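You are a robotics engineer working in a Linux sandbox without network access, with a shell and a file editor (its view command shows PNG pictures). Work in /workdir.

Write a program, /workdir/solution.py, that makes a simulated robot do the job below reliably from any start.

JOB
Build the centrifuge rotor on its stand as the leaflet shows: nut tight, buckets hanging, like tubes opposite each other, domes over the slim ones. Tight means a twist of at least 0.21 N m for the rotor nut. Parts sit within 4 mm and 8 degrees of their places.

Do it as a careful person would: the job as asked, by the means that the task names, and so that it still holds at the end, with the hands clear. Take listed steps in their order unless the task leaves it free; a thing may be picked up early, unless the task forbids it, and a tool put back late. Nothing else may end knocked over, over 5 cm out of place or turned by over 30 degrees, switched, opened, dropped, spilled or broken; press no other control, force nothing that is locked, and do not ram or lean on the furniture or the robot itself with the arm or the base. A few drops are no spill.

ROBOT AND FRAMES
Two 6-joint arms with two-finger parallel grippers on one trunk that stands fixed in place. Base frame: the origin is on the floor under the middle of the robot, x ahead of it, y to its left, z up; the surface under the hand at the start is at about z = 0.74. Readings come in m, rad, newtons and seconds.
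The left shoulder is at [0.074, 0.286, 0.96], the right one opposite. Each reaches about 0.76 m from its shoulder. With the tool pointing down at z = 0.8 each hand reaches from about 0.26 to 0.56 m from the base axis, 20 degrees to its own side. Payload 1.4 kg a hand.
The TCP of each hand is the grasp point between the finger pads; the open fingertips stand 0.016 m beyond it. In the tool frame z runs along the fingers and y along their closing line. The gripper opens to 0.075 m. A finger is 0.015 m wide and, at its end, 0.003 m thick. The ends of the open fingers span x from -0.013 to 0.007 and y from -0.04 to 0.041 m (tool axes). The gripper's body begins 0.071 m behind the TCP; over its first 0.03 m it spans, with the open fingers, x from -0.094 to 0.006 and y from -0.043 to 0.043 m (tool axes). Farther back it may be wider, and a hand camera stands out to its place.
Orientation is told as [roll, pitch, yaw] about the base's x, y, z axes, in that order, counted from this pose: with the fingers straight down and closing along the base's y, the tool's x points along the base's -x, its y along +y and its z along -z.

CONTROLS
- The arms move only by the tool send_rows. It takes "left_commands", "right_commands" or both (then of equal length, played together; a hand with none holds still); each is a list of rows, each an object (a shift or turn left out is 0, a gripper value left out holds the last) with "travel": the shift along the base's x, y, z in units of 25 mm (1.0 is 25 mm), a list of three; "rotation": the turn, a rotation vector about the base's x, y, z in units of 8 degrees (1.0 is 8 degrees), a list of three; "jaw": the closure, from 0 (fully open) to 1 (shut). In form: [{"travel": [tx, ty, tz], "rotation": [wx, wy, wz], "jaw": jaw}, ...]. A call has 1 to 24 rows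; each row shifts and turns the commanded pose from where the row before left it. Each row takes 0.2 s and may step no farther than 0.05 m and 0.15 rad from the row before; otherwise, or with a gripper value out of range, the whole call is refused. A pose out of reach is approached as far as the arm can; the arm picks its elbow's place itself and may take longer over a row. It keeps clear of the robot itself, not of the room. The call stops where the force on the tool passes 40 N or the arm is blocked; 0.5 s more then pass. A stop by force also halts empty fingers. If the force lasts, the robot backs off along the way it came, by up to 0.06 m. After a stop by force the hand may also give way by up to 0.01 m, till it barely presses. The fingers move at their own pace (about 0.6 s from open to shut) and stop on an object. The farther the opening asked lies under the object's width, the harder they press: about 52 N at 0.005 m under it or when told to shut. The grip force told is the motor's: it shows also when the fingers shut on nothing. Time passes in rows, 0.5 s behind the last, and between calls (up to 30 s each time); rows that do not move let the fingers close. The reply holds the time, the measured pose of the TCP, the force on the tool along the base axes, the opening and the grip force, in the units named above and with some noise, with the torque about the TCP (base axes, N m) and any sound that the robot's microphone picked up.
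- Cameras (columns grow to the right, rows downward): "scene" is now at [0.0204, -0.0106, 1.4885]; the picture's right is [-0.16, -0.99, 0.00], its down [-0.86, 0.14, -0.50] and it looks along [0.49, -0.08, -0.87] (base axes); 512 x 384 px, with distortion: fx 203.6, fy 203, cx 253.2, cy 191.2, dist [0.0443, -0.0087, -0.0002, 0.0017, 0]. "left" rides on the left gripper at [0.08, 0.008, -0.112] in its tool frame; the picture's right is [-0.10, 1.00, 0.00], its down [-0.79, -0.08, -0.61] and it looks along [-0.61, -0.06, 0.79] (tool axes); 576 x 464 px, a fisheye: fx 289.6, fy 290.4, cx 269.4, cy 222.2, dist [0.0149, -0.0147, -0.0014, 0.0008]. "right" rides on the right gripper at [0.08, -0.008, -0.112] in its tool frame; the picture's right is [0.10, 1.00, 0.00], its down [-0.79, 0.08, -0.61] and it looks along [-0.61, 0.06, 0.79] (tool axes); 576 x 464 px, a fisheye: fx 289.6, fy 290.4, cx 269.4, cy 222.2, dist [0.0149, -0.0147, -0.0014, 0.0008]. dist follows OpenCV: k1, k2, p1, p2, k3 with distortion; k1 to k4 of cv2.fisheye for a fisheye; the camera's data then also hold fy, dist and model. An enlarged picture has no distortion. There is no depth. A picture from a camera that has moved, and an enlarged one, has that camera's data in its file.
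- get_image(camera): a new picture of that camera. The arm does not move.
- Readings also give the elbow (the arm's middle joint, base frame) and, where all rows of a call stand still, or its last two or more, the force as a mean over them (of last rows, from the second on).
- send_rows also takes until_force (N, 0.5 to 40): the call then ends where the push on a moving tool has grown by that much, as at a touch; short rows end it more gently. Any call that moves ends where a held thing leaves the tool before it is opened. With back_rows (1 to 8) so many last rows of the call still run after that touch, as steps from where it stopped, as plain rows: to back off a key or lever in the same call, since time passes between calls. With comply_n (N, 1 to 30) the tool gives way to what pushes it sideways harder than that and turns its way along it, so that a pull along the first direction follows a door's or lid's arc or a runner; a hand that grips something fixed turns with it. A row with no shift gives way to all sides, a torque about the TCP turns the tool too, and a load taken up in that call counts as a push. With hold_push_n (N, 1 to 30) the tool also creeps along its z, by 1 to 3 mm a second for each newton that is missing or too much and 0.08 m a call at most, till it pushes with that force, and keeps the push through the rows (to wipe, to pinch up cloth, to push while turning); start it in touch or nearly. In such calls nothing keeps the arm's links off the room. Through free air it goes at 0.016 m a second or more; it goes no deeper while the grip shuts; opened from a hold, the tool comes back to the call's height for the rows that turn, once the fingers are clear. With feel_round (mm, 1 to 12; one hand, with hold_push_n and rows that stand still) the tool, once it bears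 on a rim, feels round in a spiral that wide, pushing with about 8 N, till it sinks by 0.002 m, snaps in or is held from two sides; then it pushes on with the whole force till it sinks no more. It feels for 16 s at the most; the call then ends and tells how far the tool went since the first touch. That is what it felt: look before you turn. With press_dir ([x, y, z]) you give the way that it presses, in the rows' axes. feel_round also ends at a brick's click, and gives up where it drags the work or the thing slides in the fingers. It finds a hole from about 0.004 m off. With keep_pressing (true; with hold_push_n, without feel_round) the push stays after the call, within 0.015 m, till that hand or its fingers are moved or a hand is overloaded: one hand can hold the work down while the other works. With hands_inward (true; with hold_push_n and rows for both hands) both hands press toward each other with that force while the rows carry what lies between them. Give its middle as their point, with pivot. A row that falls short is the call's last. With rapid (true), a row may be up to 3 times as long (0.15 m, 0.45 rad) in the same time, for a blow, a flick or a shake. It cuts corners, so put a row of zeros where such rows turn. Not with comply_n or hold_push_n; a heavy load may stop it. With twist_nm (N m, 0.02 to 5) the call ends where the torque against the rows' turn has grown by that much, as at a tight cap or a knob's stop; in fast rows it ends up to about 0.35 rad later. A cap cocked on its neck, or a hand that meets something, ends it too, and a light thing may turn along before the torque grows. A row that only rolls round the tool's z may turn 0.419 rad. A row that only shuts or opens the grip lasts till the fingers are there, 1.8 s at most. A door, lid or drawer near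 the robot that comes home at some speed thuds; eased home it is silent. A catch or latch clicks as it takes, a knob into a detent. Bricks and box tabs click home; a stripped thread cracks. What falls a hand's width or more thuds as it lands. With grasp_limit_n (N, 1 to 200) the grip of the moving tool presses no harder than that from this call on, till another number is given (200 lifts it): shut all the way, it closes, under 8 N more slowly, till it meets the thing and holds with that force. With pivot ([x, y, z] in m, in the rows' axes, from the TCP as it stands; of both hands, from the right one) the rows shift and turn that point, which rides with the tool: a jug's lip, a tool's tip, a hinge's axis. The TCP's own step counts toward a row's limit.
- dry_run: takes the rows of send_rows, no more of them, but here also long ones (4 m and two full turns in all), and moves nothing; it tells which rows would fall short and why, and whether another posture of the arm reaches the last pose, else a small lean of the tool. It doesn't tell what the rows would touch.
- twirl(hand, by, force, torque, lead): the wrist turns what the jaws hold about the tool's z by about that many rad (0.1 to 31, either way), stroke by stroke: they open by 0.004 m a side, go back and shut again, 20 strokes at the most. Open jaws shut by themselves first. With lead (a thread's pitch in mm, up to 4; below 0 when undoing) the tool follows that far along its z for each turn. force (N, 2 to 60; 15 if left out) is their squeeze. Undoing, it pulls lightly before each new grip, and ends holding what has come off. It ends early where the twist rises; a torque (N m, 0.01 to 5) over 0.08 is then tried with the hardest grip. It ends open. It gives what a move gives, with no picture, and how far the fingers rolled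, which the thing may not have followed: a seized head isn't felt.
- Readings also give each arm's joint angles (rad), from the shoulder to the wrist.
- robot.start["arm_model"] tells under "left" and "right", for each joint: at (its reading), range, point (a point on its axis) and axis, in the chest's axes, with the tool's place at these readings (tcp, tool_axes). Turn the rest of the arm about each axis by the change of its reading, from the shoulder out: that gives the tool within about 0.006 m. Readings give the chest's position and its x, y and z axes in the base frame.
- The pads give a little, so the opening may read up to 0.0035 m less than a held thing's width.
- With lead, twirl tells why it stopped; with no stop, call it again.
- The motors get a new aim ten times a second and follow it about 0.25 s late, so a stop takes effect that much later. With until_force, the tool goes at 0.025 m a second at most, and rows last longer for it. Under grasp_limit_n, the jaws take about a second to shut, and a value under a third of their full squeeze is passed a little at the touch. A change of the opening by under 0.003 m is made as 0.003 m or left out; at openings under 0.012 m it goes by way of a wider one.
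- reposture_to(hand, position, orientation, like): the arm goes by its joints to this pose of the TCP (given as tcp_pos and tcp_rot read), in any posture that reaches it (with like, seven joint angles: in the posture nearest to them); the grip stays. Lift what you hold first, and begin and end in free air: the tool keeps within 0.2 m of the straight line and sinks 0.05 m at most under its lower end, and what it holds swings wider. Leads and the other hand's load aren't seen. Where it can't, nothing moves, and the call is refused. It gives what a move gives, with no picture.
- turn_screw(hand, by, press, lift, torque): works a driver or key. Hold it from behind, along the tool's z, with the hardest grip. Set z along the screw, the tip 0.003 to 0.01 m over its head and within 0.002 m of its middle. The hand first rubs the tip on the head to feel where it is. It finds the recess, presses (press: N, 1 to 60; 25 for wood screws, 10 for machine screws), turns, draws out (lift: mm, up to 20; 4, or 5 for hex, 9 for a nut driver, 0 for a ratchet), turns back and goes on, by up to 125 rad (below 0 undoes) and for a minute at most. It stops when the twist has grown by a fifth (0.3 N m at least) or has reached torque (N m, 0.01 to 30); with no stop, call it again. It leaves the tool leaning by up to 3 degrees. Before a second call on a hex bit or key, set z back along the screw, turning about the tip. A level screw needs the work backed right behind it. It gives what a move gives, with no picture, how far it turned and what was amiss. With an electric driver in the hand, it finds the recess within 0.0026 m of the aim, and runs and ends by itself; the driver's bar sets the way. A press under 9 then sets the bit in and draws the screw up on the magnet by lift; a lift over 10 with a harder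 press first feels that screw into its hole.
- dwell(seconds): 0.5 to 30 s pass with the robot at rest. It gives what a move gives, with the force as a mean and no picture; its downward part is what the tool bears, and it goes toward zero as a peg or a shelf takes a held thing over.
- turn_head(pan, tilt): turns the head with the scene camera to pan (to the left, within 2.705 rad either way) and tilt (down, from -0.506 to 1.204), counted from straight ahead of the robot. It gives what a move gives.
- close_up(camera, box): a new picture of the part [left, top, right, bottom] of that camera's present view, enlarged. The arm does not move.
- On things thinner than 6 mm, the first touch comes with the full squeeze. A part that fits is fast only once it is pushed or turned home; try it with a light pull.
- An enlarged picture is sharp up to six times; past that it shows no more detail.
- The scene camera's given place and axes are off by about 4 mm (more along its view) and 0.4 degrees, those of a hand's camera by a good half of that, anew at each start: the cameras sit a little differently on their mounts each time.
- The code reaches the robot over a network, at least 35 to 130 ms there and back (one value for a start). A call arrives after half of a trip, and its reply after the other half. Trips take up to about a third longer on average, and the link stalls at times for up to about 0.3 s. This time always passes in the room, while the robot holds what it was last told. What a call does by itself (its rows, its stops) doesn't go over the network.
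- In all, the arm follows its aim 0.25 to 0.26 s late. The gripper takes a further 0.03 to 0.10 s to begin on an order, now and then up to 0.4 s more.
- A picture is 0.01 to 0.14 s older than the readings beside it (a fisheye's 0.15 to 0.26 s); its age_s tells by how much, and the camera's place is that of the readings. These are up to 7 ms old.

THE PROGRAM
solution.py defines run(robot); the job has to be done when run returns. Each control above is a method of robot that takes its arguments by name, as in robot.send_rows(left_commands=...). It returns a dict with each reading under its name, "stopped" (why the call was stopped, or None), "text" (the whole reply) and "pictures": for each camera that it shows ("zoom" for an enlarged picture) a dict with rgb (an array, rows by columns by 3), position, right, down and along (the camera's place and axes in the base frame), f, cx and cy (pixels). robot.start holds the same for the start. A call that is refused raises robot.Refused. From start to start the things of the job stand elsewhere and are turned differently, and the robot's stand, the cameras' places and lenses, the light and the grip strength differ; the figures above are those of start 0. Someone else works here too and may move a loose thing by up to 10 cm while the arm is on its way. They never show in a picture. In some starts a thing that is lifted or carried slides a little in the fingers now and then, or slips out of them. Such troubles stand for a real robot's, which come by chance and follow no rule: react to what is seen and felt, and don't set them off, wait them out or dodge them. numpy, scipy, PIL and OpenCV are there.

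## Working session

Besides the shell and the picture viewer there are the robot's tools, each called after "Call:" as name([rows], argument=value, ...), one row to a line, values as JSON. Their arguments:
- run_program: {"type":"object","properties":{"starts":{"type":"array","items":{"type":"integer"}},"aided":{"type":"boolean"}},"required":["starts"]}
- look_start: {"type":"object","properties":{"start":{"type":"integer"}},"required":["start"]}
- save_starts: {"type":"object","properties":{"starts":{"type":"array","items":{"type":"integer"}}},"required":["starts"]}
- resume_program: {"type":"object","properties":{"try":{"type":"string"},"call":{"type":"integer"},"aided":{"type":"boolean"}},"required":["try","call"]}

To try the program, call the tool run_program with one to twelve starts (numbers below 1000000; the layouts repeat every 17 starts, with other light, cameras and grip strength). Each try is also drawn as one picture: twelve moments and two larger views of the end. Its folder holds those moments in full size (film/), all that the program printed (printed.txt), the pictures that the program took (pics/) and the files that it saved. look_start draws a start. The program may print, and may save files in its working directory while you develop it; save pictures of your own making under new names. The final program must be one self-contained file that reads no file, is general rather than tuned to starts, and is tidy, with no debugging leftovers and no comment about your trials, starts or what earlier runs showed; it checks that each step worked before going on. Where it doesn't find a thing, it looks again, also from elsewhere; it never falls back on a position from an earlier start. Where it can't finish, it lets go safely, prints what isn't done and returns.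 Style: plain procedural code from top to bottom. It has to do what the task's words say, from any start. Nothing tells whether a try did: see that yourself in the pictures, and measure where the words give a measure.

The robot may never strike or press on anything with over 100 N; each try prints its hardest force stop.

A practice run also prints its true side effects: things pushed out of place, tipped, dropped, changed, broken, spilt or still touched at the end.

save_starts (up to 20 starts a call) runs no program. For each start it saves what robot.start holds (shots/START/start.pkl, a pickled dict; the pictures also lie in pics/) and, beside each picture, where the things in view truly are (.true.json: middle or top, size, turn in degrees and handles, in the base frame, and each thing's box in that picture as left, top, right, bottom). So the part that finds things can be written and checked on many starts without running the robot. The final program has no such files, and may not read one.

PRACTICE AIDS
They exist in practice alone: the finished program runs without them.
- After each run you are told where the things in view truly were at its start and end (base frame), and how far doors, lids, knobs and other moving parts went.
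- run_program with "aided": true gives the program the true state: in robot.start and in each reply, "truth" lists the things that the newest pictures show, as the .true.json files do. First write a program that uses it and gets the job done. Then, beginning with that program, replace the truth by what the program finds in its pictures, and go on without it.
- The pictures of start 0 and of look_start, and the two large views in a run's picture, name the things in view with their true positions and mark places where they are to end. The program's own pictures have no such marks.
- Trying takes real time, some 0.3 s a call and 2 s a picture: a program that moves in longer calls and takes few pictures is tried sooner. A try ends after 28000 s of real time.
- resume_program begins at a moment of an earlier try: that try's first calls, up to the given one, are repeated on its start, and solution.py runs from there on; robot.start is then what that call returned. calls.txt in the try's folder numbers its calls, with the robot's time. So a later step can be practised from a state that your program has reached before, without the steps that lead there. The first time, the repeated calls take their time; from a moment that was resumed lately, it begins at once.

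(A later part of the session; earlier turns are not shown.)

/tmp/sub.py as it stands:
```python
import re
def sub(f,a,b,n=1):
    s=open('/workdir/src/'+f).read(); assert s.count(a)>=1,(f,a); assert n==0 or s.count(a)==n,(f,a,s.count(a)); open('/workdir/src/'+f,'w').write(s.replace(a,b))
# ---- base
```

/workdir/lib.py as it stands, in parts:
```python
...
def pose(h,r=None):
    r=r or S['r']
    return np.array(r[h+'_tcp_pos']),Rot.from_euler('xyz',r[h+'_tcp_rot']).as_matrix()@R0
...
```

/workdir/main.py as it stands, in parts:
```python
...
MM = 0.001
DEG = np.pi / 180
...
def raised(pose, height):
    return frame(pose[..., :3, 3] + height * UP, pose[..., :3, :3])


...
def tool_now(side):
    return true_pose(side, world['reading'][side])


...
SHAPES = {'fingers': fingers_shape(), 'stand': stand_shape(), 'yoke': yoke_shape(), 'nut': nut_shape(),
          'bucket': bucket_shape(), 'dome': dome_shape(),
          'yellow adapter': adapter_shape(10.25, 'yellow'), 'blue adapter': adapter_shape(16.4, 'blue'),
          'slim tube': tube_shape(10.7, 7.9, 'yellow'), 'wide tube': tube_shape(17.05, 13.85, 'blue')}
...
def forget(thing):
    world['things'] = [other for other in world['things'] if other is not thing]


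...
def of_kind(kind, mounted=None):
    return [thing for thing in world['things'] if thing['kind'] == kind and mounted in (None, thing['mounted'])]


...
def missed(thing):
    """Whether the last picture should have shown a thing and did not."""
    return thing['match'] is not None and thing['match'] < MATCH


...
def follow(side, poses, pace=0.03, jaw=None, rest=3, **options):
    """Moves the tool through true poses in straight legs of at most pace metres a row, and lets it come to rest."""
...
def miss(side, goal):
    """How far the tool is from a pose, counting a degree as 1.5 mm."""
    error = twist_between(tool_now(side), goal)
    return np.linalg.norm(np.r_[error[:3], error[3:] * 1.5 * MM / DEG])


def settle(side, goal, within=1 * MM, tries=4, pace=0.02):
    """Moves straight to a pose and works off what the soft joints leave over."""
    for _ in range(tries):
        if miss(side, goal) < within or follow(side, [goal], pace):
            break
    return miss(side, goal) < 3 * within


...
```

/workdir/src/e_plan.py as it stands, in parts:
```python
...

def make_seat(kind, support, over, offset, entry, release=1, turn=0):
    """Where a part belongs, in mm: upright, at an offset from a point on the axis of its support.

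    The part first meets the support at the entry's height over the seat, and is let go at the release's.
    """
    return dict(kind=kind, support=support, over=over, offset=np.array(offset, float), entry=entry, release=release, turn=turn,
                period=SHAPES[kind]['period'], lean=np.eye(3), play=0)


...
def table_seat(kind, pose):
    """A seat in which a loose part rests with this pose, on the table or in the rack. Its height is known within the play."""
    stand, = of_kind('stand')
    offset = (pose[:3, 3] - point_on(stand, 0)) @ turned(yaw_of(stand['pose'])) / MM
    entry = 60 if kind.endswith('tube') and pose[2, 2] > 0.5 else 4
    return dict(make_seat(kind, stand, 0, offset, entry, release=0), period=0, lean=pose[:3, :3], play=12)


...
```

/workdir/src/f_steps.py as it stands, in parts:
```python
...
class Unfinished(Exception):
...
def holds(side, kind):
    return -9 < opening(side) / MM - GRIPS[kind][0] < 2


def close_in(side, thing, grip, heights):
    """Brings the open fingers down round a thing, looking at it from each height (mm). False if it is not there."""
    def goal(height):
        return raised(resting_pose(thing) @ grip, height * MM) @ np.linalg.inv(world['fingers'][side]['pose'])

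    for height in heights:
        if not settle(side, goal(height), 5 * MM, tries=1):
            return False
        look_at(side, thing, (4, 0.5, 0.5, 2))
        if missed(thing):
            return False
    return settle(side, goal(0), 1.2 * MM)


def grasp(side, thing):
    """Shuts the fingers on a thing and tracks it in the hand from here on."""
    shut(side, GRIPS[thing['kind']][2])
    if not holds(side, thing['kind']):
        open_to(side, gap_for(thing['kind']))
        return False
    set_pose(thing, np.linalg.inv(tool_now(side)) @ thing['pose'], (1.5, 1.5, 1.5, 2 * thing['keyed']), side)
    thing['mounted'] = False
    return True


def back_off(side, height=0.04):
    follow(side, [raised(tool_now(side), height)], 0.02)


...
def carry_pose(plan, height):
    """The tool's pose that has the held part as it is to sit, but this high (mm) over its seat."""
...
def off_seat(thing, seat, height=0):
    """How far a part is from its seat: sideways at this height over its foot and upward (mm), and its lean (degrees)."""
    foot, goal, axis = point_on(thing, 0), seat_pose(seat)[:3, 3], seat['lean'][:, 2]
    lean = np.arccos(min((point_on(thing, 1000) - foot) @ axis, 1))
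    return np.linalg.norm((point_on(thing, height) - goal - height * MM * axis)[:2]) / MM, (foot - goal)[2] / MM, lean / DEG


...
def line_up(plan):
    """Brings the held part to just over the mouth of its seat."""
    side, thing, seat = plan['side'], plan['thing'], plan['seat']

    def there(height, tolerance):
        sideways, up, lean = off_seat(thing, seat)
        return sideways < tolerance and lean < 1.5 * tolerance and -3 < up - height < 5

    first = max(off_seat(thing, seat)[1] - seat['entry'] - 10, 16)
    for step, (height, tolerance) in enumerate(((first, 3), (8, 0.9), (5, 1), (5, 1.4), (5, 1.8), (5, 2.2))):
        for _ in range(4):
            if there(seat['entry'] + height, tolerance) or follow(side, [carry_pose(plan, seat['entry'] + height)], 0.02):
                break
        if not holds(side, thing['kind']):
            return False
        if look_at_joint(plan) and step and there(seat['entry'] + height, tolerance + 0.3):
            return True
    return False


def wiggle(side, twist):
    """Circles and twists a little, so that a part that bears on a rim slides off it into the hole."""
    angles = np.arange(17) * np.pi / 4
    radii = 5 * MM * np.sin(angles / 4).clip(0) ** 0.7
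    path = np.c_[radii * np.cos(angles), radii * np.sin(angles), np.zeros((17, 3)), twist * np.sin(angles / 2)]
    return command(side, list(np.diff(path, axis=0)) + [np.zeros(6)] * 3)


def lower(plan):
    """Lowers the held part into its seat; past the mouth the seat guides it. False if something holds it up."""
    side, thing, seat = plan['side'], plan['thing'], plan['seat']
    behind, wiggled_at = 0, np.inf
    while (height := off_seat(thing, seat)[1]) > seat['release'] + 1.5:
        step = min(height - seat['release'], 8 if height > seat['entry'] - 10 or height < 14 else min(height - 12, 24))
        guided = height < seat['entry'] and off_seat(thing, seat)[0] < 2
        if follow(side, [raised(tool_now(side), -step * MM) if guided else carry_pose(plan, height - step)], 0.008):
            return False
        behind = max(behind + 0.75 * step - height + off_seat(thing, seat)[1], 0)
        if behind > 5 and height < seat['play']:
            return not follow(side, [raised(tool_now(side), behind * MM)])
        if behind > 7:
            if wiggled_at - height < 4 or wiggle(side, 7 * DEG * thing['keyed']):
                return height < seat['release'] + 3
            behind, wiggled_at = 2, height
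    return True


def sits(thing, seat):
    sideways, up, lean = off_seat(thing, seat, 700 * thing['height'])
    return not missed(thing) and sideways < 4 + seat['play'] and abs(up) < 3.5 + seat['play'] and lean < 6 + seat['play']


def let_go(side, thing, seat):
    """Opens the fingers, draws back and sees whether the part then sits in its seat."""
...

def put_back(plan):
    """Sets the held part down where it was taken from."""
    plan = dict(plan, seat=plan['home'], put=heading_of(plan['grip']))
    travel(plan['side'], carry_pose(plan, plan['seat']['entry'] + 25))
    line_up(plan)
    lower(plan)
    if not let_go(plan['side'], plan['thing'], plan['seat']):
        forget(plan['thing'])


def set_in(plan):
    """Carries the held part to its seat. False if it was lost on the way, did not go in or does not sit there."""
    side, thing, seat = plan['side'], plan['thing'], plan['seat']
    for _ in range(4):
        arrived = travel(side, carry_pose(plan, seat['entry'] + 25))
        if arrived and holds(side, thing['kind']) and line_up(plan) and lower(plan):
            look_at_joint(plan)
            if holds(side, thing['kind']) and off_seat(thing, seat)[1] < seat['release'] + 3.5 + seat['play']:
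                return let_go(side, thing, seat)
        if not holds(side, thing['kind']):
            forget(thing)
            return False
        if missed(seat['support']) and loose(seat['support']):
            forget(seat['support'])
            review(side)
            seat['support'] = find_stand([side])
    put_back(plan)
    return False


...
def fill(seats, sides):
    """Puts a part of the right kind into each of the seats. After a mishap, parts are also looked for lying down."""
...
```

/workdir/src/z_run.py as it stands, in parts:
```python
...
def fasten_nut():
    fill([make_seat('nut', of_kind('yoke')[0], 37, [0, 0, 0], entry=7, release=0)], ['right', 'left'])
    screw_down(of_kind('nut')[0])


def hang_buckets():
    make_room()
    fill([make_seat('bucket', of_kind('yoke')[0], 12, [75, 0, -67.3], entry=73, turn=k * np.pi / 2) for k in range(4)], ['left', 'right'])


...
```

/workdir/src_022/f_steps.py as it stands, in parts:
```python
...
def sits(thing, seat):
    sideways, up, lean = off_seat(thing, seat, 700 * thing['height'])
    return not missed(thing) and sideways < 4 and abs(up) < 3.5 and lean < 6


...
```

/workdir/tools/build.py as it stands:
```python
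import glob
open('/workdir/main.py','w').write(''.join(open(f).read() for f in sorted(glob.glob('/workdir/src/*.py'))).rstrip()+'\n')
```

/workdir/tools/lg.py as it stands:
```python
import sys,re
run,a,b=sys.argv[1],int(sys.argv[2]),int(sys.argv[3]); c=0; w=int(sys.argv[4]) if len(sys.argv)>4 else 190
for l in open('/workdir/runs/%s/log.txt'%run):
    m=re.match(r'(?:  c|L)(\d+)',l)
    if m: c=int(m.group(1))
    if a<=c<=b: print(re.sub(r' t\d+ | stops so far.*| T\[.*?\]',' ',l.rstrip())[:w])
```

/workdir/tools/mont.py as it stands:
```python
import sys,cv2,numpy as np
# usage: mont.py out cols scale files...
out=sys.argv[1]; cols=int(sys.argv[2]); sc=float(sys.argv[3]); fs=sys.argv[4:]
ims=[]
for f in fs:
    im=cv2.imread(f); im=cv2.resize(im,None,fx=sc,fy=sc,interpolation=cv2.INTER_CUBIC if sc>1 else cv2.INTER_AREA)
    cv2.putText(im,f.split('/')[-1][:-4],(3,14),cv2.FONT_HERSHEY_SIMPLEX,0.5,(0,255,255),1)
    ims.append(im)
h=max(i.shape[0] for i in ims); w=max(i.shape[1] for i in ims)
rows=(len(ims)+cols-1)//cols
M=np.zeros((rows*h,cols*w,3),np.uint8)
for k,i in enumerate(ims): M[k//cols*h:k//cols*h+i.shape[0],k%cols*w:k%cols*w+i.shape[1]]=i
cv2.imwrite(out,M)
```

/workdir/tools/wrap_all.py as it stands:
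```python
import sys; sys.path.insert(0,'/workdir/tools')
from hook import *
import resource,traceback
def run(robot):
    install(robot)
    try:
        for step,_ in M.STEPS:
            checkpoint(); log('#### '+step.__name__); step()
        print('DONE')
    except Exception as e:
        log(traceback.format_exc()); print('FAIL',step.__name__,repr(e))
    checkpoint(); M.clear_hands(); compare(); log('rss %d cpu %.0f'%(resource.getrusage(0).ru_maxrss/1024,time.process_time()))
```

View /workdir/view/a.png

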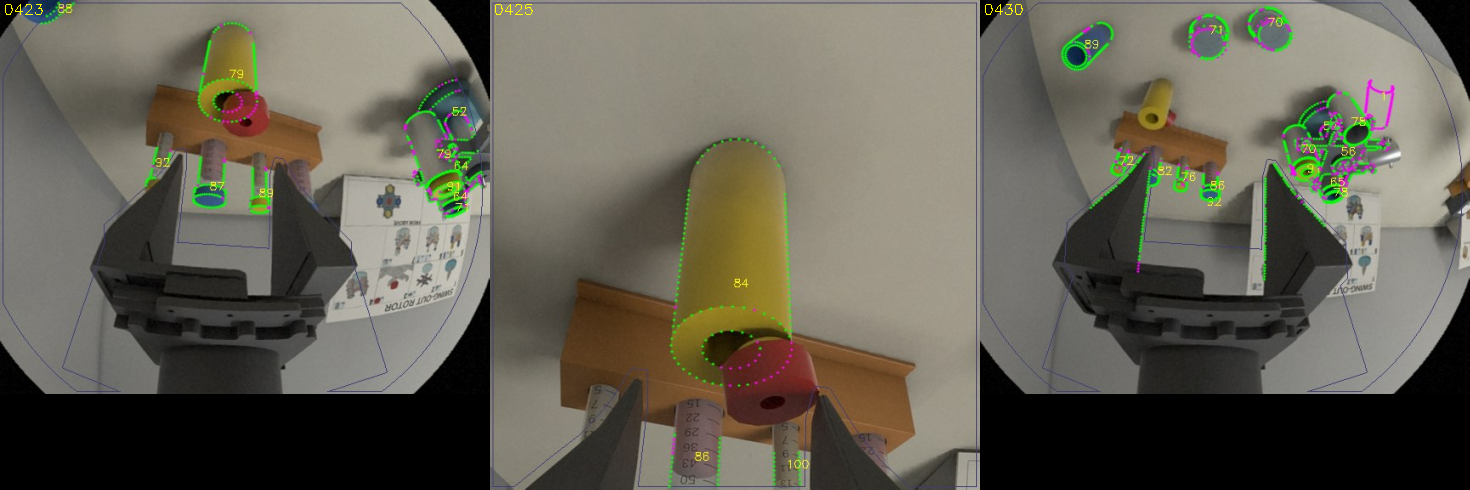

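```bash
cd /workdir; cat > /tmp/e4.py <<'E'
import sys,re; sys.path.insert(0,'/tmp')
from sub import sub
sub('f_steps.py',"""        if behind > 5 and height < seat['play']:
            return not follow(side, [raised(tool_now(side), behind * MM)])
        if behind > 7:
            if wiggled_at - height < 4 or wiggle(side, 7 * DEG * thing['keyed']):
                return height < seat['release'] + 3
            behind, wiggled_at = 2, height
""","""        if behind > 7:
            if off_seat(thing, seat)[1] < seat['release'] + 2.5 + seat['play']:
                return not follow(side, [raised(tool_now(side), 4 * MM)])
            if wiggled_at - height < 4 or wiggle(side, 7 * DEG * thing['keyed']):
                return False
            behind, wiggled_at = 2, height
""")
sub('e_plan.py',"play=12","play=9")
sub('f_steps.py',"""        for _ in range(4):
            if there(seat['entry'] + height, tolerance) or follow(side, [carry_pose(plan, seat['entry'] + height)], 0.02):
                break
""","""        goal = carry_pose(plan, seat['entry'] + height)
        for _ in range(4):
            if there(seat['entry'] + height, tolerance) or follow(side, [goal], 0.02):
                break
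            if miss(side, goal) > 22 * MM:
                return False
""")
sub('f_steps.py',"return settle(side, goal(0), 1.2 * MM)","return settle(side, goal(0), 1.2 * MM, tries=6)")
sub('f_steps.py',"""        if not holds(side, thing['kind']):
            forget(thing)
            return False
""","""        if not holds(side, thing['kind']):
            return fell_in(side, thing, seat)
""")
sub('f_steps.py','''def put_back(plan):''','''def fell_in(side, thing, seat):
    """Sees whether a part that has left the fingers went into its seat all the same."""
    if off_seat(thing, seat)[0] < 20:
        back_off(side, 0.02)
        if let_go(side, thing, seat):
            return True
    forget(thing)
    return False


def put_back(plan):''')
E
python /tmp/e4.py; python tools/build.py; python - <<'E'
import re,glob
# heights at which lower() ended / wiggles in runs 021, 022
for r in ('021','022'):
    n=0
    for f in glob.glob('/workdir/runs/%s_start*/log.txt'%r):
        t=open(f).read()
        for m in re.finditer(r'== set_in c(\d+) \w+ (.*?) score(.*?)== set_in -> (\w+)',t,re.S):
            w=len(re.findall(r' n19 d\[-?0.0 -?0.0 -?0.0\]',m.group(3)))
            if w: print(f.split('/')[3],m.group(1),m.group(2),w,m.group(4))
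E
```

```text
021_start14 411 yellow adapter 1 True
021_start14 528 wide tube 1 True
021_start14 576 slim tube 3 True
021_start14 651 slim tube 1 True
021_start14 721 dome 3 True
021_start14 793 dome 1 True
021_start5 56 nut 1 True
021_start5 222 bucket 1 True
021_start5 278 bucket 2 True
021_start5 399 blue adapter 2 True
021_start5 452 yellow adapter 3 True
021_start5 528 yellow adapter 1 True
021_start5 635 slim tube 1 True
021_start5 739 dome 2 True
021_start5 783 dome 1 True
021_start15 29 yoke 2 True
021_start15 75 nut 1 True
021_start15 222 bucket 1 True
021_start15 265 bucket 1 True
021_start15 332 bucket 1 True
021_start15 382 blue adapter 1 True
021_start15 560 slim tube 1 True
021_start11 28 yoke 1 True
021_start11 56 nut 1 True
021_start11 234 bucket 1 True
021_start11 266 bucket 3 True
021_start11 364 bucket 1 True
021_start11 401 blue adapter 1 True
021_start11 441 yellow adapter 3 True
021_start11 574 wide tube 3 True
021_start11 685 slim tube 1 True
021_start9 44 yoke 1 True
021_start9 241 bucket 1 True
021_start9 273 bucket 4 True
021_start9 386 bucket 1 True
021_start9 416 blue adapter 1 True
021_start9 663 dome 1 True
021_start9 688 dome 2 True
021_start10 37 yoke 3 True
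021_start10 99 nut 1 True
021_start12 60 nut 1 True
021_start12 227 bucket 1 True
021_start12 255 bucket 1 True
021_start12 284 bucket 1 True
021_start12 314 bucket 1 True
021_start12 369 yellow adapter 1 True
021_start12 409 yellow adapter 2 True
021_start12 502 slim tube 2 True
021_start12 559 slim tube 1 True
021_start12 634 dome 3 True
021_start12 692 dome 2 True
021_start6 30 yoke 1 True
021_start6 229 bucket 1 True
021_start6 321 bucket 2 True
021_start6 397 yellow adapter 1 True
021_start6 439 yellow adapter 1 True
021_start6 468 blue adapter 1 True
021_start6 510 wide tube 2 True
021_start13 223 bucket 2 True
021_start13 272 bucket 1 True
021_start13 340 bucket 3 True
021_start13 452 yellow adapter 1 True
021_start7 31 yoke 1 True
021_start4 56 nut 1 True
021_start8 53 nut 1 True
021_start8 214 bucket 2 True
022_start17 245 bucket 1 True
022_start17 603 dome 1 True
022_start3 355 bucket 1 True
022_start3 551 slim tube 1 True
022_start3 650 dome 4 True
022_start3 703 dome 1 True
022_start7 212 bucket 3 True
022_start7 651 dome 2 True
022_start16 62 nut 1 True
022_start15 55 nut 2 True
022_start15 241 bucket 1 True
022_start19 62 nut 1 True
022_start31 266 bucket 1 True
```

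```bash
cd /workdir; python tools/lg.py 022_start3 650 700 175 | cut -c1-175 | head -64
```

```text
  c650 r n1 d[0.0 0.0 0.0] r[0.0 0.0 0.0] -> [334.5 -194.4 795.9] F[0.2 0.1 1.1]  w51.0
== take -> True
== set_in c650 right dome score1.34 tilt32 take20 put25
  c651 r n4 d[0.2 0.0 23.5] r[-0.0 0.0 -0.0] -> [332.5 -195.3 817.6] F[-1.1 0.0 -0.5]  w51.0
  c652 r n13 d[192.9 102.8 157.9] r[0.3 -0.5 5.1] -> [529.1 -101.6 975.9] F[-1.5 -0.5 -0.7]  w51.0
  c653 r n4 d[-0.4 1.4 -10.0] r[-0.2 0.0 0.3] -> [528.8 -99.9 967.4] F[-0.9 -1.2 -0.2]  w51.0
L654 r f406 corr[-0.8 -0.3 -1.9 -0.1 0.0 0.0] bl4:84 ye5:85 do7:75 nu9:92 wi10:91 yo13:81 sl14:63 bu15:70 bu17:89
     held dome at [532.7 -98.0 940.9] lean[-0.3 0.1] yaw5.2 inhand[-7.3 0.2 -2.0 32.2 -0.1] ([0.535, -0.087, 0.942], -95.0, 0)
  c655 r n6 d[1.2 0.2 -45.3] r[0.1 0.3 -0.1] -> [530.0 -99.8 923.3] F[-0.6 -0.8 -0.4]  w51.0
  c656 r n4 d[-0.6 -0.5 -3.1] r[0.1 0.6 -0.1] -> [529.7 -100.4 916.9] F[-1.3 -0.4 0.4]  w51.0
  c657 r n4 d[-0.2 0.1 3.0] r[0.3 -0.4 -0.1] -> [529.9 -99.7 917.3] F[0.8 0.4 -0.7]  w51.0
L658 r f513 corr[-0.1 0.7 0.1 -0.0 0.1 0.1] bl4:83 do7:85 nu9:98 wi10:91 yo13:91 bu15:78 bu17:87
     held dome at [534.3 -96.7 892.8] lean[0.2 0.1] yaw5.2 inhand[-7.3 0.1 -2.0 32.1 -0.2] ([0.536, -0.086, 0.893], -94.0, 0)
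  c659 r n4 d[-0.5 -1.4 -0.4] r[0.1 -0.2 -0.1] -> [528.3 -99.3 914.7] F[0.4 0.7 -0.6]  w51.0
  c660 r n4 d[1.0 -1.1 2.4] r[-0.2 -0.2 -0.2] -> [528.6 -100.3 917.4] F[0.7 1.4 -0.8]  w51.0
L661 r f515 corr[-0.2 1.1 -0.2 -0.0 0.0 0.0] bl4:83 do7:84 nu9:98 wi10:86 yo13:88 bu15:77 bu17:83
     held dome at [532.9 -96.7 892.8] lean[-0.0 -0.4] yaw5.3 inhand[-7.3 0.1 -2.0 32.1 -0.2] ([0.535, -0.086, 0.893], -94.0, 0)
  c662 r n4 d[1.0 -1.5 -0.1] r[-0.4 -0.0 -0.2] -> [528.3 -100.0 918.3] F[-1.0 0.2 -0.6]  w51.0
L663 r f515 corr[-0.1 0.3 0.1 0.0 0.0 0.2] bl4:83 do7:85 nu9:100 wi10:88 yo13:88 bu15:79 bu17:87
     held dome at [532.8 -97.4 893.9] lean[0.1 -0.2] yaw5.2 inhand[-7.3 0.1 -2.0 32.2 -0.2] ([0.535, -0.086, 0.894], -94.0, 0)
  c664 r n5 d[0.9 -1.0 -8.0] r[-0.2 -0.1 -0.0] -> [531.7 -100.9 917.4] F[-0.1 1.0 -0.4]  w51.0
  c665 r n5 d[-2.5 -0.0 -7.9] r[-0.0 0.5 0.1] -> [530.3 -100.0 913.8] F[-1.0 -0.2 1.8]  w51.0
  c666 r n19 d[0.0 0.0 0.0] r[0.0 0.0 0.0] -> [529.6 -99.9 913.3] F[-0.9 0.0 1.0]  w51.0
  c667 r n4 d[-0.4 -0.9 -7.7] r[-0.3 0.7 -0.0] -> [529.8 -100.2 912.9] F[-2.5 -0.8 2.4]  w51.0
  c668 r n19 d[0.0 0.0 0.0] r[0.0 0.0 0.0] -> [529.9 -98.3 909.3] F[-0.8 -1.0 1.4]  w51.0
  c669 r n4 d[-0.6 -2.5 -6.0] r[-0.8 0.4 0.2] -> [530.3 -98.7 909.0] F[-1.5 -0.5 4.1]  w51.0
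  c670 r n4 d[-1.0 -2.1 -5.7] r[-0.6 0.3 0.1] -> [531.0 -98.6 908.5] F[-3.5 -1.2 3.8]  w51.0
  c671 r n19 d[0.0 0.0 0.0] r[0.0 0.0 0.0] -> [535.5 -98.5 907.6] F[-1.7 0.0 3.5]  w51.0
  c672 r n4 d[-6.3 -2.6 -4.0] r[-0.7 1.7 -0.4] -> [535.3 -98.9 907.4] F[-0.9 1.2 4.4]  w51.0
  c673 r n4 d[-6.1 -2.2 -3.8] r[-0.7 1.7 -0.4] -> [535.1 -98.9 907.3] F[0.8 1.2 6.2]  w51.0
  c674 r n6 d[0.2 -0.2 67.3] r[0.0 0.0 -0.0] -> [519.1 -106.5 943.2] F[-0.7 -0.9 -1.6]  w50.7
  c675 r n5 d[16.1 8.4 30.1] r[2.8 -5.1 0.4] -> [529.9 -102.9 968.4] F[-1.7 -0.9 -1.4]  w50.7
  c676 r n4 d[5.2 4.3 5.7] r[1.1 -1.8 0.5] -> [535.4 -99.8 976.6] F[-0.1 -0.2 -0.7]  w50.7
  c677 r n5 d[-6.2 -1.3 -1.6] r[-0.3 1.4 0.1] -> [530.6 -100.7 976.1] F[0.8 1.0 -0.8]  w50.7
  c678 r n4 d[-1.4 -0.2 -9.8] r[-0.2 0.4 -0.1] -> [528.9 -100.8 969.8] F[0.5 -0.4 0.1]  w50.7
L679 r f403 corr[0.6 -0.2 -0.7 -0.1 0.0 0.0] bl4:84 ye5:89 do7:61 nu9:89 wi10:91 yo13:80 sl14:50 bu15:70 bu17:43
     held dome at [533.4 -98.9 944.3] lean[-0.6 0.6] yaw5.3 inhand[-6.3 0.7 -2.2 32.1 0.5] ([0.535, -0.089, 0.946], -96.0, 4)
  c680 r n6 d[-0.7 -0.6 -50.7] r[1.5 -3.4 -0.2] -> [528.0 -102.5 916.6] F[1.3 0.9 -0.8]  w50.7
  c681 r n4 d[0.7 0.7 2.8] r[0.1 -0.5 -0.0] -> [527.9 -102.3 918.0] F[0.4 0.1 -1.0]  w50.7
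  c682 r n4 d[0.8 0.5 1.4] r[0.1 -0.4 -0.0] -> [528.4 -101.8 919.9] F[0.8 -0.1 -0.9]  w50.7
L683 r f501 corr[0.1 0.3 0.8 -0.0 0.1 0.1] bl4:80 do7:87 nu9:96 wi10:87 wi11:100 yo13:84 bu15:75 bu17:86
     held dome at [533.4 -99.1 896.7] lean[-0.1 -0.1] yaw5.2 inhand[-7.9 0.0 -1.8 36.1 -0.6] ([0.536, -0.089, 0.897], -97.0, 0)
  c684 r n4 d[-0.3 -0.3 -8.0] r[-0.1 0.1 -0.1] -> [528.2 -101.9 913.8] F[0.5 -0.4 0.8]  w50.7
  c685 r n4 d[0.0 0.0 -7.9] r[-0.3 0.3 0.1] -> [529.1 -101.7 912.3] F[0.7 -0.5 -0.1]  w50.7
  c686 r n4 d[-0.9 -0.1 -7.8] r[-0.3 0.6 0.1] -> [529.9 -101.0 910.5] F[-0.9 -1.2 1.6]  w50.7
  c687 r n19 d[0.0 0.0 0.0] r[0.0 0.0 0.0] -> [530.9 -100.4 903.9] F[-0.8 -1.0 -0.8]  w50.7
  c688 r n4 d[-2.6 -1.5 -1.3] r[0.0 0.8 -0.1] -> [531.1 -101.3 904.3] F[-0.9 -0.3 -0.4]  w50.7
  c689 r n4 d[-2.8 -0.6 -1.8] r[0.1 0.6 0.0] -> [530.9 -101.5 904.2] F[0.9 0.8 -0.1]  w50.7
  c690 r n4 d[-2.6 -0.4 -1.7] r[-0.3 0.4 0.1] -> [530.5 -100.7 903.5] F[1.8 0.6 0.3]  w50.7
L691 r f493 corr[0.3 -0.2 0.4 -0.0 0.1 -0.0] bl4:83 do7:63 nu9:93 wi10:82 wi11:95 yo13:89 bu15:65 bu17:79
     held dome at [535.5 -98.5 879.2] lean[0.7 0.6] yaw5.2 inhand[-7.7 0.2 -0.9 37.5 -0.4] ([0.536, -0.088, 0.88], -98.0, 4)
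  c692 r n1 d[0.0 0.0 0.0] r[0.0 0.0 0.0] -> [527.0 -102.3 900.8] F[0.8 0.2 0.4]  w65.8
  c693 r n6 d[0.2 -0.1 40.0] r[0.0 0.0 -0.0] -> [521.0 -103.9 932.6] F[0.4 0.1 -0.4]  w65.8
L694 r f500 corr[-0.0 -0.4 -0.7 -0.1 0.1 0.1] bl4:82 do7:77 nu9:100 wi10:86 wi11:100 yo13:88 bu15:75 bu17:79
== set_in -> True
   OFF dome [0.5 0.9 0.2] match 0.7755102040816326
   dome           est [532.5 -99.5 878.2] lean[-0.1 0.2] yaw 5.2 | ([0.535, -0.089, 0.879], -98.0, 0, [0.849, 0.909])
   bucket         est [532.7 -99.4 813.1] lean[0.3 0.3] yaw 145.1 | ([0.535, -0.089, 0.814], -32.0, 0, [0.77, 0.858])
== take c694 right dome score1.39 tilt24 take-5 put40
  c695 r n4 d[0.0 -0.0 11.2] r[0.0 0.0 -0.0] -> [522.2 -103.7 942.5] F[-0.2 0.0 -1.1]  w65.8
  c696 r n14 d[-204.4 -210.2 -75.3] r[-2.9 10.4 -30.0] -> [310.5 -311.3 869.4] F[-0.2 0.0 0.3]  w65.8
L697 r f289 corr[-0.0 -0.0 -0.2 0.0 -0.0 0.1] st2:70 bl3:64 bl4:53 ye6:64 do7:54 do8:80 nu9:46 wi10:63 wi11:72 sl12:57 yo13:46 bu15:25 bu16:66 bu17:70 bu18:68
  c698 r n6 d[-0.8 1.2 -40.8] r[-0.3 0.2 0.1] -> [311.7 -309.5 830.9] F[-0.9 -0.6 0.9]  w65.8
L699 r f495 corr[-0.6 -0.4 -0.1 -0.1 0.0 0.1] do8:80
```

```bash
cd /workdir; python tools/lg.py 022_start7 212 262 175 | cut -c1-175 | head -64
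```

```text
  c212 l n1 d[0.0 0.0 0.0] r[0.0 0.0 0.0] -> [583.8 103.1 831.7] F[0.3 -0.4 0.1]  w48.2
== take -> True
== set_in c212 left bucket score1.19 tilt52 take-55 put-60
  c213 l n4 d[-0.1 0.0 21.9] r[0.0 0.0 0.0] -> [575.2 105.0 836.3] F[-0.1 0.9 -2.4]  w48.2
  c214 l n4 d[8.4 -2.2 17.3] r[-0.6 -2.4 -0.1] -> [585.3 103.4 855.8] F[2.1 0.2 -1.0]  w48.2
  c215 l n14 d[-104.8 -241.2 133.3] r[-0.3 0.3 -7.4] -> [493.9 -142.1 993.8] F[-2.3 2.0 -2.3]  w48.2
  c216 l n4 d[-3.4 -0.7 -9.8] r[-0.0 1.1 -0.1] -> [489.6 -141.3 976.9] F[0.2 -0.5 -0.3]  w48.2
  c217 l n4 d[0.8 -1.4 7.1] r[-0.8 -0.5 -0.3] -> [490.2 -142.6 981.7] F[0.8 -0.3 -0.7]  w48.2
L218 l f357 corr[-0.4 0.3 -1.3 0.2 0.1 -0.0] bl3:92 ye4:91 do7:73 yo10:93 wi11:83 wi12:91 sl13:89 bu18:79
     held bucket at [493.8 -151.2 932.8] lean[0.3 -0.2] yaw89.2 inhand[-3.3 -0.5 10.1 52.1 0.1] ([0.489, -0.157, 0.933], -93.0, 0)
  c219 l n5 d[1.4 -2.4 -38.0] r[-0.2 -0.3 0.4] -> [491.5 -143.9 947.2] F[1.5 -1.2 -1.9]  w48.2
  c220 l n4 d[-0.3 -0.3 -4.9] r[0.5 0.3 0.0] -> [491.5 -143.9 945.5] F[0.2 0.1 -1.4]  w48.2
L221 l f407 corr[0.5 0.0 0.2 0.0 0.1 0.0] bl3:90 ye4:95 nu8:98 yo10:85 wi11:77 wi12:91 sl13:88 bu18:85
     held bucket at [496.3 -153.2 898.3] lean[-0.2 0.3] yaw89.4 inhand[-3.3 -0.5 10.1 52.0 0.1] ([0.492, -0.159, 0.898], -92.0, 0)
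  c222 l n4 d[-1.0 -0.4 -6.5] r[0.4 0.2 0.8] -> [491.0 -143.8 938.9] F[0.7 -0.7 -0.5]  w48.2
L223 l f421 corr[0.4 0.3 -0.1 0.2 0.1 -0.1] bl3:90 ye4:93 nu8:97 bl9:86 yo10:85 wi11:41 wi12:89 sl13:88 bu18:87
     held bucket at [495.8 -152.5 891.3] lean[-0.2 -0.0] yaw89.9 inhand[-3.4 -0.6 10.1 52.0 0.0] ([0.491, -0.158, 0.892], -92.0, 0)
  c224 l n5 d[-0.5 -0.8 -8.0] r[-0.0 0.2 -0.3] -> [490.8 -144.1 934.0] F[0.1 0.8 -1.5]  w48.2
  c225 l n5 d[0.0 -0.1 -8.0] r[-0.0 -0.0 -0.0] -> [490.5 -144.4 925.1] F[0.8 0.7 0.5]  w48.2
  c226 l n5 d[0.0 -0.1 -8.0] r[-0.0 -0.0 -0.0] -> [491.4 -145.4 917.8] F[-0.1 -0.7 -1.4]  w48.2
  c227 l n7 d[0.0 -0.3 -24.0] r[-0.0 -0.0 -0.0] -> [489.7 -143.7 892.8] F[0.4 0.4 -0.7]  w48.2
  c228 l n6 d[0.0 -0.2 -19.5] r[-0.0 -0.0 -0.0] -> [490.9 -143.6 874.7] F[0.1 0.0 -1.0]  w48.2
  c229 l n5 d[0.0 -0.1 -8.0] r[-0.0 -0.0 -0.0] -> [491.1 -144.2 865.7] F[0.2 -1.6 -0.7]  w48.2
  c230 l n4 d[-0.0 -0.0 -3.4] r[-0.0 -0.0 -0.0] -> [490.9 -144.2 864.5] F[0.1 0.6 1.4]  w48.2
  c231 l n4 d[-0.0 -0.0 -2.2] r[-0.0 -0.0 -0.0] -> [490.7 -144.5 864.4] F[-1.0 1.1 0.9]  w48.2
  c232 l n4 d[-0.0 -0.0 -2.1] r[-0.0 -0.0 -0.0] -> [491.2 -144.2 864.1] F[-0.7 1.0 1.2]  w48.2
  c233 l n4 d[-0.0 -0.0 -1.8] r[-0.0 -0.0 -0.0] -> [491.3 -144.2 864.0] F[-0.8 1.3 1.6]  w48.2
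  c234 l n4 d[-0.0 -0.0 -1.7] r[-0.0 -0.0 -0.0] -> [491.4 -144.5 863.8] F[-0.9 1.7 1.0]  w48.2
  c235 l n4 d[0.0 -0.0 -1.5] r[-0.0 -0.0 -0.0] -> [491.8 -144.5 863.5] F[-0.9 1.8 1.4]  w48.2
  c236 l n19 d[0.0 0.0 0.0] r[0.0 0.0 -0.0] -> [493.9 -147.2 864.1] F[-1.4 2.4 3.1]  w48.2
  c237 l n4 d[-2.9 3.1 -1.9] r[1.3 0.9 0.1] -> [493.7 -147.2 864.0] F[-0.3 1.0 1.4]  w48.2
  c238 l n4 d[-2.7 3.1 -1.8] r[1.0 1.0 -0.1] -> [493.4 -146.2 864.0] F[0.1 -0.5 0.4]  w48.2
  c239 l n4 d[-2.4 2.1 -1.8] r[0.8 1.0 0.0] -> [492.7 -146.2 864.1] F[0.6 -0.6 0.4]  w48.2
  c240 l n4 d[-1.7 2.1 -1.9] r[0.2 0.8 -0.1] -> [492.0 -145.1 864.7] F[0.7 -0.8 -0.7]  w48.2
L241 l f477 corr[-0.1 -0.9 1.0 0.2 0.0 -0.1] bl3:58 ye4:86 nu8:96 yo10:85 wi11:72 sl14:54 bu18:6
     held bucket at [496.2 -155.0 818.2] lean[-0.1 -0.3] yaw89.7 inhand[-3.4 -0.6 10.1 52.1 0.0] ([0.487, -0.154, 0.819], -94.0, 12)
  c242 l n7 d[-0.0 1.1 98.3] r[0.0 0.0 0.0] -> [485.7 -132.4 928.8] F[1.4 -0.5 -2.0]  w48.2
  c243 l n5 d[5.6 -13.3 35.4] r[-4.0 -3.3 -1.0] -> [488.0 -146.5 970.3] F[1.4 0.4 -1.7]  w48.2
  c244 l n5 d[0.9 4.2 -6.5] r[-2.6 0.7 4.6] -> [487.0 -144.0 963.1] F[2.3 -1.4 -1.4]  w48.2
  c245 l n4 d[1.5 1.7 -10.1] r[-0.0 -0.2 0.6] -> [489.1 -142.9 957.2] F[0.7 -1.1 -0.4]  w48.2
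L246 l f376 corr[-0.6 -0.2 -1.5 0.2 0.1 -0.2] bl3:93 ye4:91 nu8:97 bl9:84 yo10:87 wi12:90 sl13:94 bu18:46
     held bucket at [495.3 -155.8 912.3] lean[-0.7 -0.5] yaw90.0 inhand[-8.8 -1.7 11.5 54.2 -3.2] ([0.491, -0.164, 0.909], -86.0, 10)
  c247 l n4 d[1.0 3.1 -17.5] r[-0.5 0.7 -0.7] -> [488.3 -140.2 941.0] F[1.0 -0.3 -0.7]  w48.2
L248 l f411 corr[-0.6 -0.7 0.1 0.2 0.1 -0.1] bl3:91 ye4:92 nu8:97 bl9:86 yo10:83 wi12:90 sl13:88 bu18:47
     held bucket at [494.0 -154.2 897.6] lean[-0.1 -0.3] yaw90.4 inhand[-8.9 -1.7 11.8 54.3 -3.2] ([0.49, -0.163, 0.895], -87.0, 10)
  c249 l n4 d[1.8 1.4 -5.9] r[-0.3 0.1 -0.7] -> [488.9 -139.3 937.3] F[0.1 -1.4 -1.0]  w48.2
L250 l f418 corr[0.3 0.2 0.1 0.2 0.1 -0.0] bl3:91 ye4:94 nu8:92 bl9:83 yo10:87 wi12:90 sl13:86 bu18:41
     held bucket at [495.2 -152.8 894.1] lean[0.1 0.3] yaw90.0 inhand[-8.9 -1.8 11.8 54.3 -3.2] ([0.491, -0.161, 0.891], -87.0, 10)
L251 l f418 corr[0.0 0.0 -0.1 0.0 0.0 0.0] bl3:91 ye4:95 nu8:93 bl9:83 yo10:86 wi12:90 sl13:85 bu18:46
     held bucket at [495.3 -152.8 894.0] lean[0.2 0.4] yaw90.7 inhand[-9.0 -1.5 11.7 54.3 -3.0] ([0.491, -0.161, 0.891], -87.0, 10)
L252 l f419 corr[0.0 0.0 -0.0 0.0 0.0 -0.0] bl3:90 ye4:93 nu8:95 bl9:83 yo10:89 wi12:88 sl13:86 bu18:43
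     held bucket at [495.3 -152.8 894.0] lean[0.3 0.4] yaw90.7 inhand[-9.0 -1.5 11.7 54.3 -3.0] ([0.491, -0.161, 0.891], -87.0, 10)
L253 l f419 corr[0.0 0.0 -0.1 0.0 0.0 -0.0] bl3:90 ye4:95 nu8:95 bl9:83 yo10:87 wi12:91 sl13:88 bu18:45
     held bucket at [495.3 -152.7 893.9] lean[0.0 0.3] yaw91.3 inhand[-8.9 -1.7 11.6 54.3 -3.3] ([0.491, -0.161, 0.891], -87.0, 10)
  c254 l n4 d[0.7 -0.5 -7.9] r[0.2 -0.0 -1.6] -> [489.4 -139.7 929.5] F[-1.0 0.7 -0.8]  w48.2
  c255 l n5 d[0.0 -0.1 -8.0] r[-0.0 -0.0 -0.0] -> [490.0 -140.5 923.5] F[0.4 -0.4 -1.6]  w48.2
  c256 l n5 d[-0.0 -0.1 -8.0] r[-0.0 -0.0 -0.0] -> [489.4 -139.9 914.1] F[-0.2 0.3 -0.7]  w48.2
  c257 l n7 d[-0.0 -0.2 -24.0] r[-0.0 -0.0 -0.0] -> [488.9 -139.7 891.6] F[-0.3 0.1 -1.0]  w48.2
  c258 l n6 d[-0.0 -0.2 -22.7] r[-0.0 -0.0 -0.0] -> [489.4 -139.6 867.9] F[-0.2 0.2 -0.9]  w48.2
  c259 l n5 d[-0.0 -0.1 -8.0] r[-0.0 -0.0 -0.0] -> [489.4 -140.2 865.2] F[-0.3 1.0 1.6]  w48.2
  c260 l n4 d[-0.0 -0.1 -7.3] r[-0.0 -0.0 -0.0] -> [489.3 -140.4 864.5] F[-1.8 2.5 2.7]  w48.2
  c261 l n19 d[0.0 0.0 0.0] r[0.0 0.0 -0.0] -> [491.2 -142.6 862.7] F[-0.7 2.3 4.0]  w48.2
  c262 l n4 d[-1.1 2.9 -4.8] r[2.0 0.6 1.6] -> [491.1 -143.0 862.8] F[-0.2 1.9 0.3]  w48.2
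```

```bash
cd /workdir; python tools/lg.py 022_start7 262 312 175 | cut -c1-175 | grep -v '^  c' | head -30; ls runs/022_start7/ov | awk -F. '$1>212 && $1<312' | tr '\n' ' '; python tools/mont.py view/a.png 3 0.85 runs/022_start7/ov/{0218,0223,0241}.jpg
```

```text
L268 l f376 corr[0.4 0.1 -0.3 0.1 0.1 -0.1] bl3:92 ye4:94 nu8:97 bl9:87 yo10:83 wi11:79 wi12:90 sl13:90 bu18:46
     held bucket at [493.8 -153.7 917.1] lean[-0.1 0.1] yaw89.8 inhand[-8.3 -2.4 11.6 54.2 -3.6] ([0.489, -0.162, 0.914], -89.0, 9)
L273 l f435 corr[1.7 1.4 -0.0 0.2 0.1 0.1] bl3:92 ye4:94 nu8:97 yo10:77 wi11:68 wi12:88 sl13:88 bu18:66
     held bucket at [494.8 -149.9 892.2] lean[-0.1 1.8] yaw88.8 inhand[-3.4 -0.6 9.8 46.7 -0.8] ([0.49, -0.156, 0.892], -92.0, 3)
L278 l f438 corr[-0.3 -0.1 -0.7 0.2 0.1 0.0] bl3:90 ye4:94 nu8:98 yo10:87 wi11:80 wi12:89 sl13:89 bu18:82
     held bucket at [493.4 -152.9 889.9] lean[-0.1 0.1] yaw89.6 inhand[-2.8 -0.6 9.5 45.7 -0.8] ([0.489, -0.159, 0.89], -91.0, 0)
L294 l f485 corr[-0.1 0.2 1.5 0.1 0.1 0.0] bl3:85 ye4:90 nu8:100 bl9:81 yo10:88 wi11:69 wi12:75 sl14:65 bu18:70
     held bucket at [495.9 -155.6 817.2] lean[0.8 -1.5] yaw90.6 inhand[-4.4 -1.3 12.0 47.7 -0.6] ([0.491, -0.159, 0.817], -91.0, 2)
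L297 l f461 corr[-0.2 -0.3 -0.9 0.1 0.1 0.0] bl3:91 ye4:94 nu8:100 bl9:88 yo10:85 wi11:77 wi12:84 sl13:84 sl14:65 bu18:75
== set_in -> True
   OFF bucket [0.4 -0.1 0.2] match 0.7515151515151515
   bucket         est [494.1 -153.2 813.7] lean[0.1 0.2] yaw 90.7 | ([0.489, -0.158, 0.814], -93.0, 0, [0.77, 0.858])
   yoke           est [494.4 -78.6 840.1] lean[0.1 0.0] yaw 89.8 | ([0.493, -0.084, 0.84], -93.0, 0, [0.825, 0.855])
== take c297 left bucket score0.96 tilt60 take35 put-70
L300 l f289 corr[-0.3 -1.6 1.4 0.1 0.1 -0.3] bu15:80 bu16:87 bu17:80
L302 l f433 corr[0.3 -0.6 0.4 0.2 0.0 -0.1] bu16:94 bu17:78
L304 l f429 corr[0.3 -0.3 -0.3 0.1 -0.0 -0.0] bu16:93 bu17:84
== take -> True
== set_in c305 left bucket score0.96 tilt60 take35 put-70
L312 l f356 corr[-0.6 0.7 -1.1 0.1 0.2 0.0] bl3:64 ye4:93 nu8:89 bl9:90 yo10:88 bu17:80 bu18:78
     held bucket at [569.4 -77.9 917.0] lean[0.1 -0.1] yaw2.7 inhand[-5.2 -0.6 12.5 60.2 0.2] ([0.568, -0.087, 0.917], -180.0, 0)
0218.jpg 0221.jpg 0223.jpg 0241.jpg 0246.jpg 0248.jpg 0250.jpg 0251.jpg 0252.jpg 0253.jpg 0268.jpg 0273.jpg 0278.jpg 0294.jpg 0297.jpg 0300.jpg 0302.jpg 0304.jpg 
```

View /workdir/view/a.png

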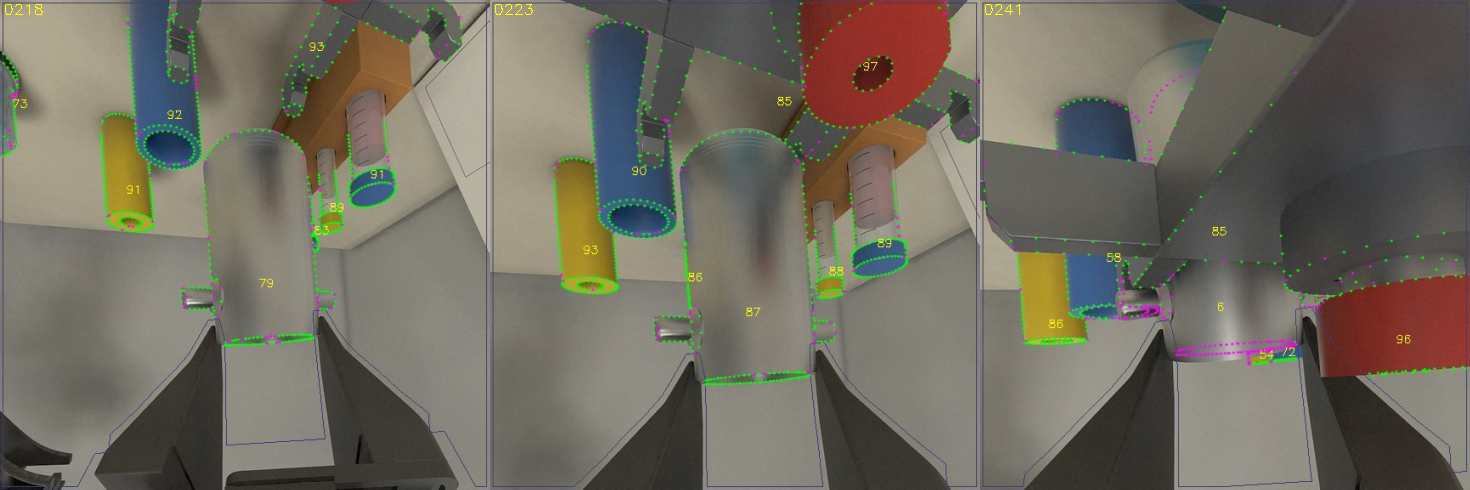

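```bash
cd /workdir; cat > /tmp/e5.py <<'E'
import sys,re; sys.path.insert(0,'/tmp')
from sub import sub
sub('e_plan.py',"def make_seat(kind, support, over, offset, entry, release=1, turn=0):","def make_seat(kind, support, over, offset, entry, release=1, play=3.5, turn=0):")
sub('e_plan.py',"""    The part first meets the support at the entry's height over the seat, and is let go at the release's.
""","""    The part first meets the support at the entry's height over the seat. It is let go at the release's height,
    or within the play above that if it is held up there.
""")
sub('e_plan.py',"""release=release, turn=turn,
                period=SHAPES[kind]['period'], lean=np.eye(3), play=0)""","""release=release,
                play=play, turn=turn, period=SHAPES[kind]['period'], lean=np.eye(3))""")
sub('e_plan.py'," Its height is known within the play.","")
sub('e_plan.py',"entry, release=0), period=0, lean=pose[:3, :3], play=9)","entry, release=0, play=12), period=0, lean=pose[:3, :3])")
sub('f_steps.py',"seat['release'] + 2.5 + seat['play']","seat['release'] + seat['play']")
sub('f_steps.py',"seat['release'] + 3.5 + seat['play']","seat['release'] + seat['play'] + 1")
sub('f_steps.py',"return not missed(thing) and sideways < 4 + seat['play'] and abs(up) < 3.5 + seat['play'] and lean < 6 + seat['play']","return not missed(thing) and sideways < 4 and abs(up) < 3.5 and lean < 6")
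sub('z_run.py',"entry=7, release=0)","entry=7, release=0, play=2.5)")
sub('z_run.py',"""    fill([make_seat('bucket', of_kind('yoke')[0], 12, [75, 0, -67.3], entry=73, turn=k * np.pi / 2) for k in range(4)], ['left', 'right'])""",
"""    fill([make_seat('bucket', of_kind('yoke')[0], 12, [75, 0, -67.3], entry=73, play=6, turn=k * np.pi / 2)
          for k in range(4)], ['left', 'right'])""")
E
python /tmp/e5.py; python tools/build.py; sed -n '/^def lower/,/^def find_top/p' src/f_steps.py; cp tools/wrap_all.py solution.py; python -c "import main"
```

```text
def lower(plan):
    """Lowers the held part into its seat; past the mouth the seat guides it. False if something holds it up."""
    side, thing, seat = plan['side'], plan['thing'], plan['seat']
    behind, wiggled_at = 0, np.inf
    while (height := off_seat(thing, seat)[1]) > seat['release'] + 1.5:
        step = min(height - seat['release'], 8 if height > seat['entry'] - 10 or height < 14 else min(height - 12, 24))
        guided = height < seat['entry'] and off_seat(thing, seat)[0] < 2
        if follow(side, [raised(tool_now(side), -step * MM) if guided else carry_pose(plan, height - step)], 0.008):
            return False
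        behind = max(behind + 0.75 * step - height + off_seat(thing, seat)[1], 0)
        if behind > 7:
            if off_seat(thing, seat)[1] < seat['release'] + seat['play']:
                return not follow(side, [raised(tool_now(side), 4 * MM)])
            if wiggled_at - height < 4 or wiggle(side, 7 * DEG * thing['keyed']):
                return False
            behind, wiggled_at = 2, height
    return True


def sits(thing, seat):
    sideways, up, lean = off_seat(thing, seat, 700 * thing['height'])
    return not missed(thing) and sideways < 4 and abs(up) < 3.5 and lean < 6


def let_go(side, thing, seat):
    """Opens the fingers, draws back and sees whether the part then sits in its seat."""
    yaw = yaw_of(seat['lean'].T @ (tool_now(side) @ thing['pose'])[:3, :3])
    open_to(side, gap_for(thing['kind']))
    set_pose(thing, frame(seat_pose(seat)[:3, 3], seat['lean'] @ turned(yaw)), (1.5, 2, 1.5, 2))
    for height in (0.04, 0.03):
        back_off(side, height)
        look_at(side, thing, (5, 8, 8, 4))
        if sits(thing, seat):
            return True
    return False


def fell_in(side, thing, seat):
    """Sees whether a part that has left the fingers went into its seat all the same."""
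    if off_seat(thing, seat)[0] < 20:
        back_off(side, 0.02)
        if let_go(side, thing, seat):
            return True
    forget(thing)
    return False


def put_back(plan):
    """Sets the held part down where it was taken from."""
    plan = dict(plan, seat=plan['home'], put=heading_of(plan['grip']))
    travel(plan['side'], carry_pose(plan, plan['seat']['entry'] + 25))
    line_up(plan)
    lower(plan)
    if not let_go(plan['side'], plan['thing'], plan['seat']):
        forget(plan['thing'])


def set_in(plan):
    """Carries the held part to its seat. False if it was lost on the way, did not go in or does not sit there."""
    side, thing, seat = plan['side'], plan['thing'], plan['seat']
    for _ in range(4):
        arrived = travel(side, carry_pose(plan, seat['entry'] + 25))
        if arrived and holds(side, thing['kind']) and line_up(plan) and lower(plan):
            look_at_joint(plan)
            if holds(side, thing['kind']) and off_seat(thing, seat)[1] < seat['release'] + seat['play'] + 1:
                return let_go(side, thing, seat)
        if not holds(side, thing['kind']):
            return fell_in(side, thing, seat)
        if missed(seat['support']) and loose(seat['support']):
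            forget(seat['support'])
            review(side)
            seat['support'] = find_stand([side])
    put_back(plan)
    return False


def find_top(thing):
```

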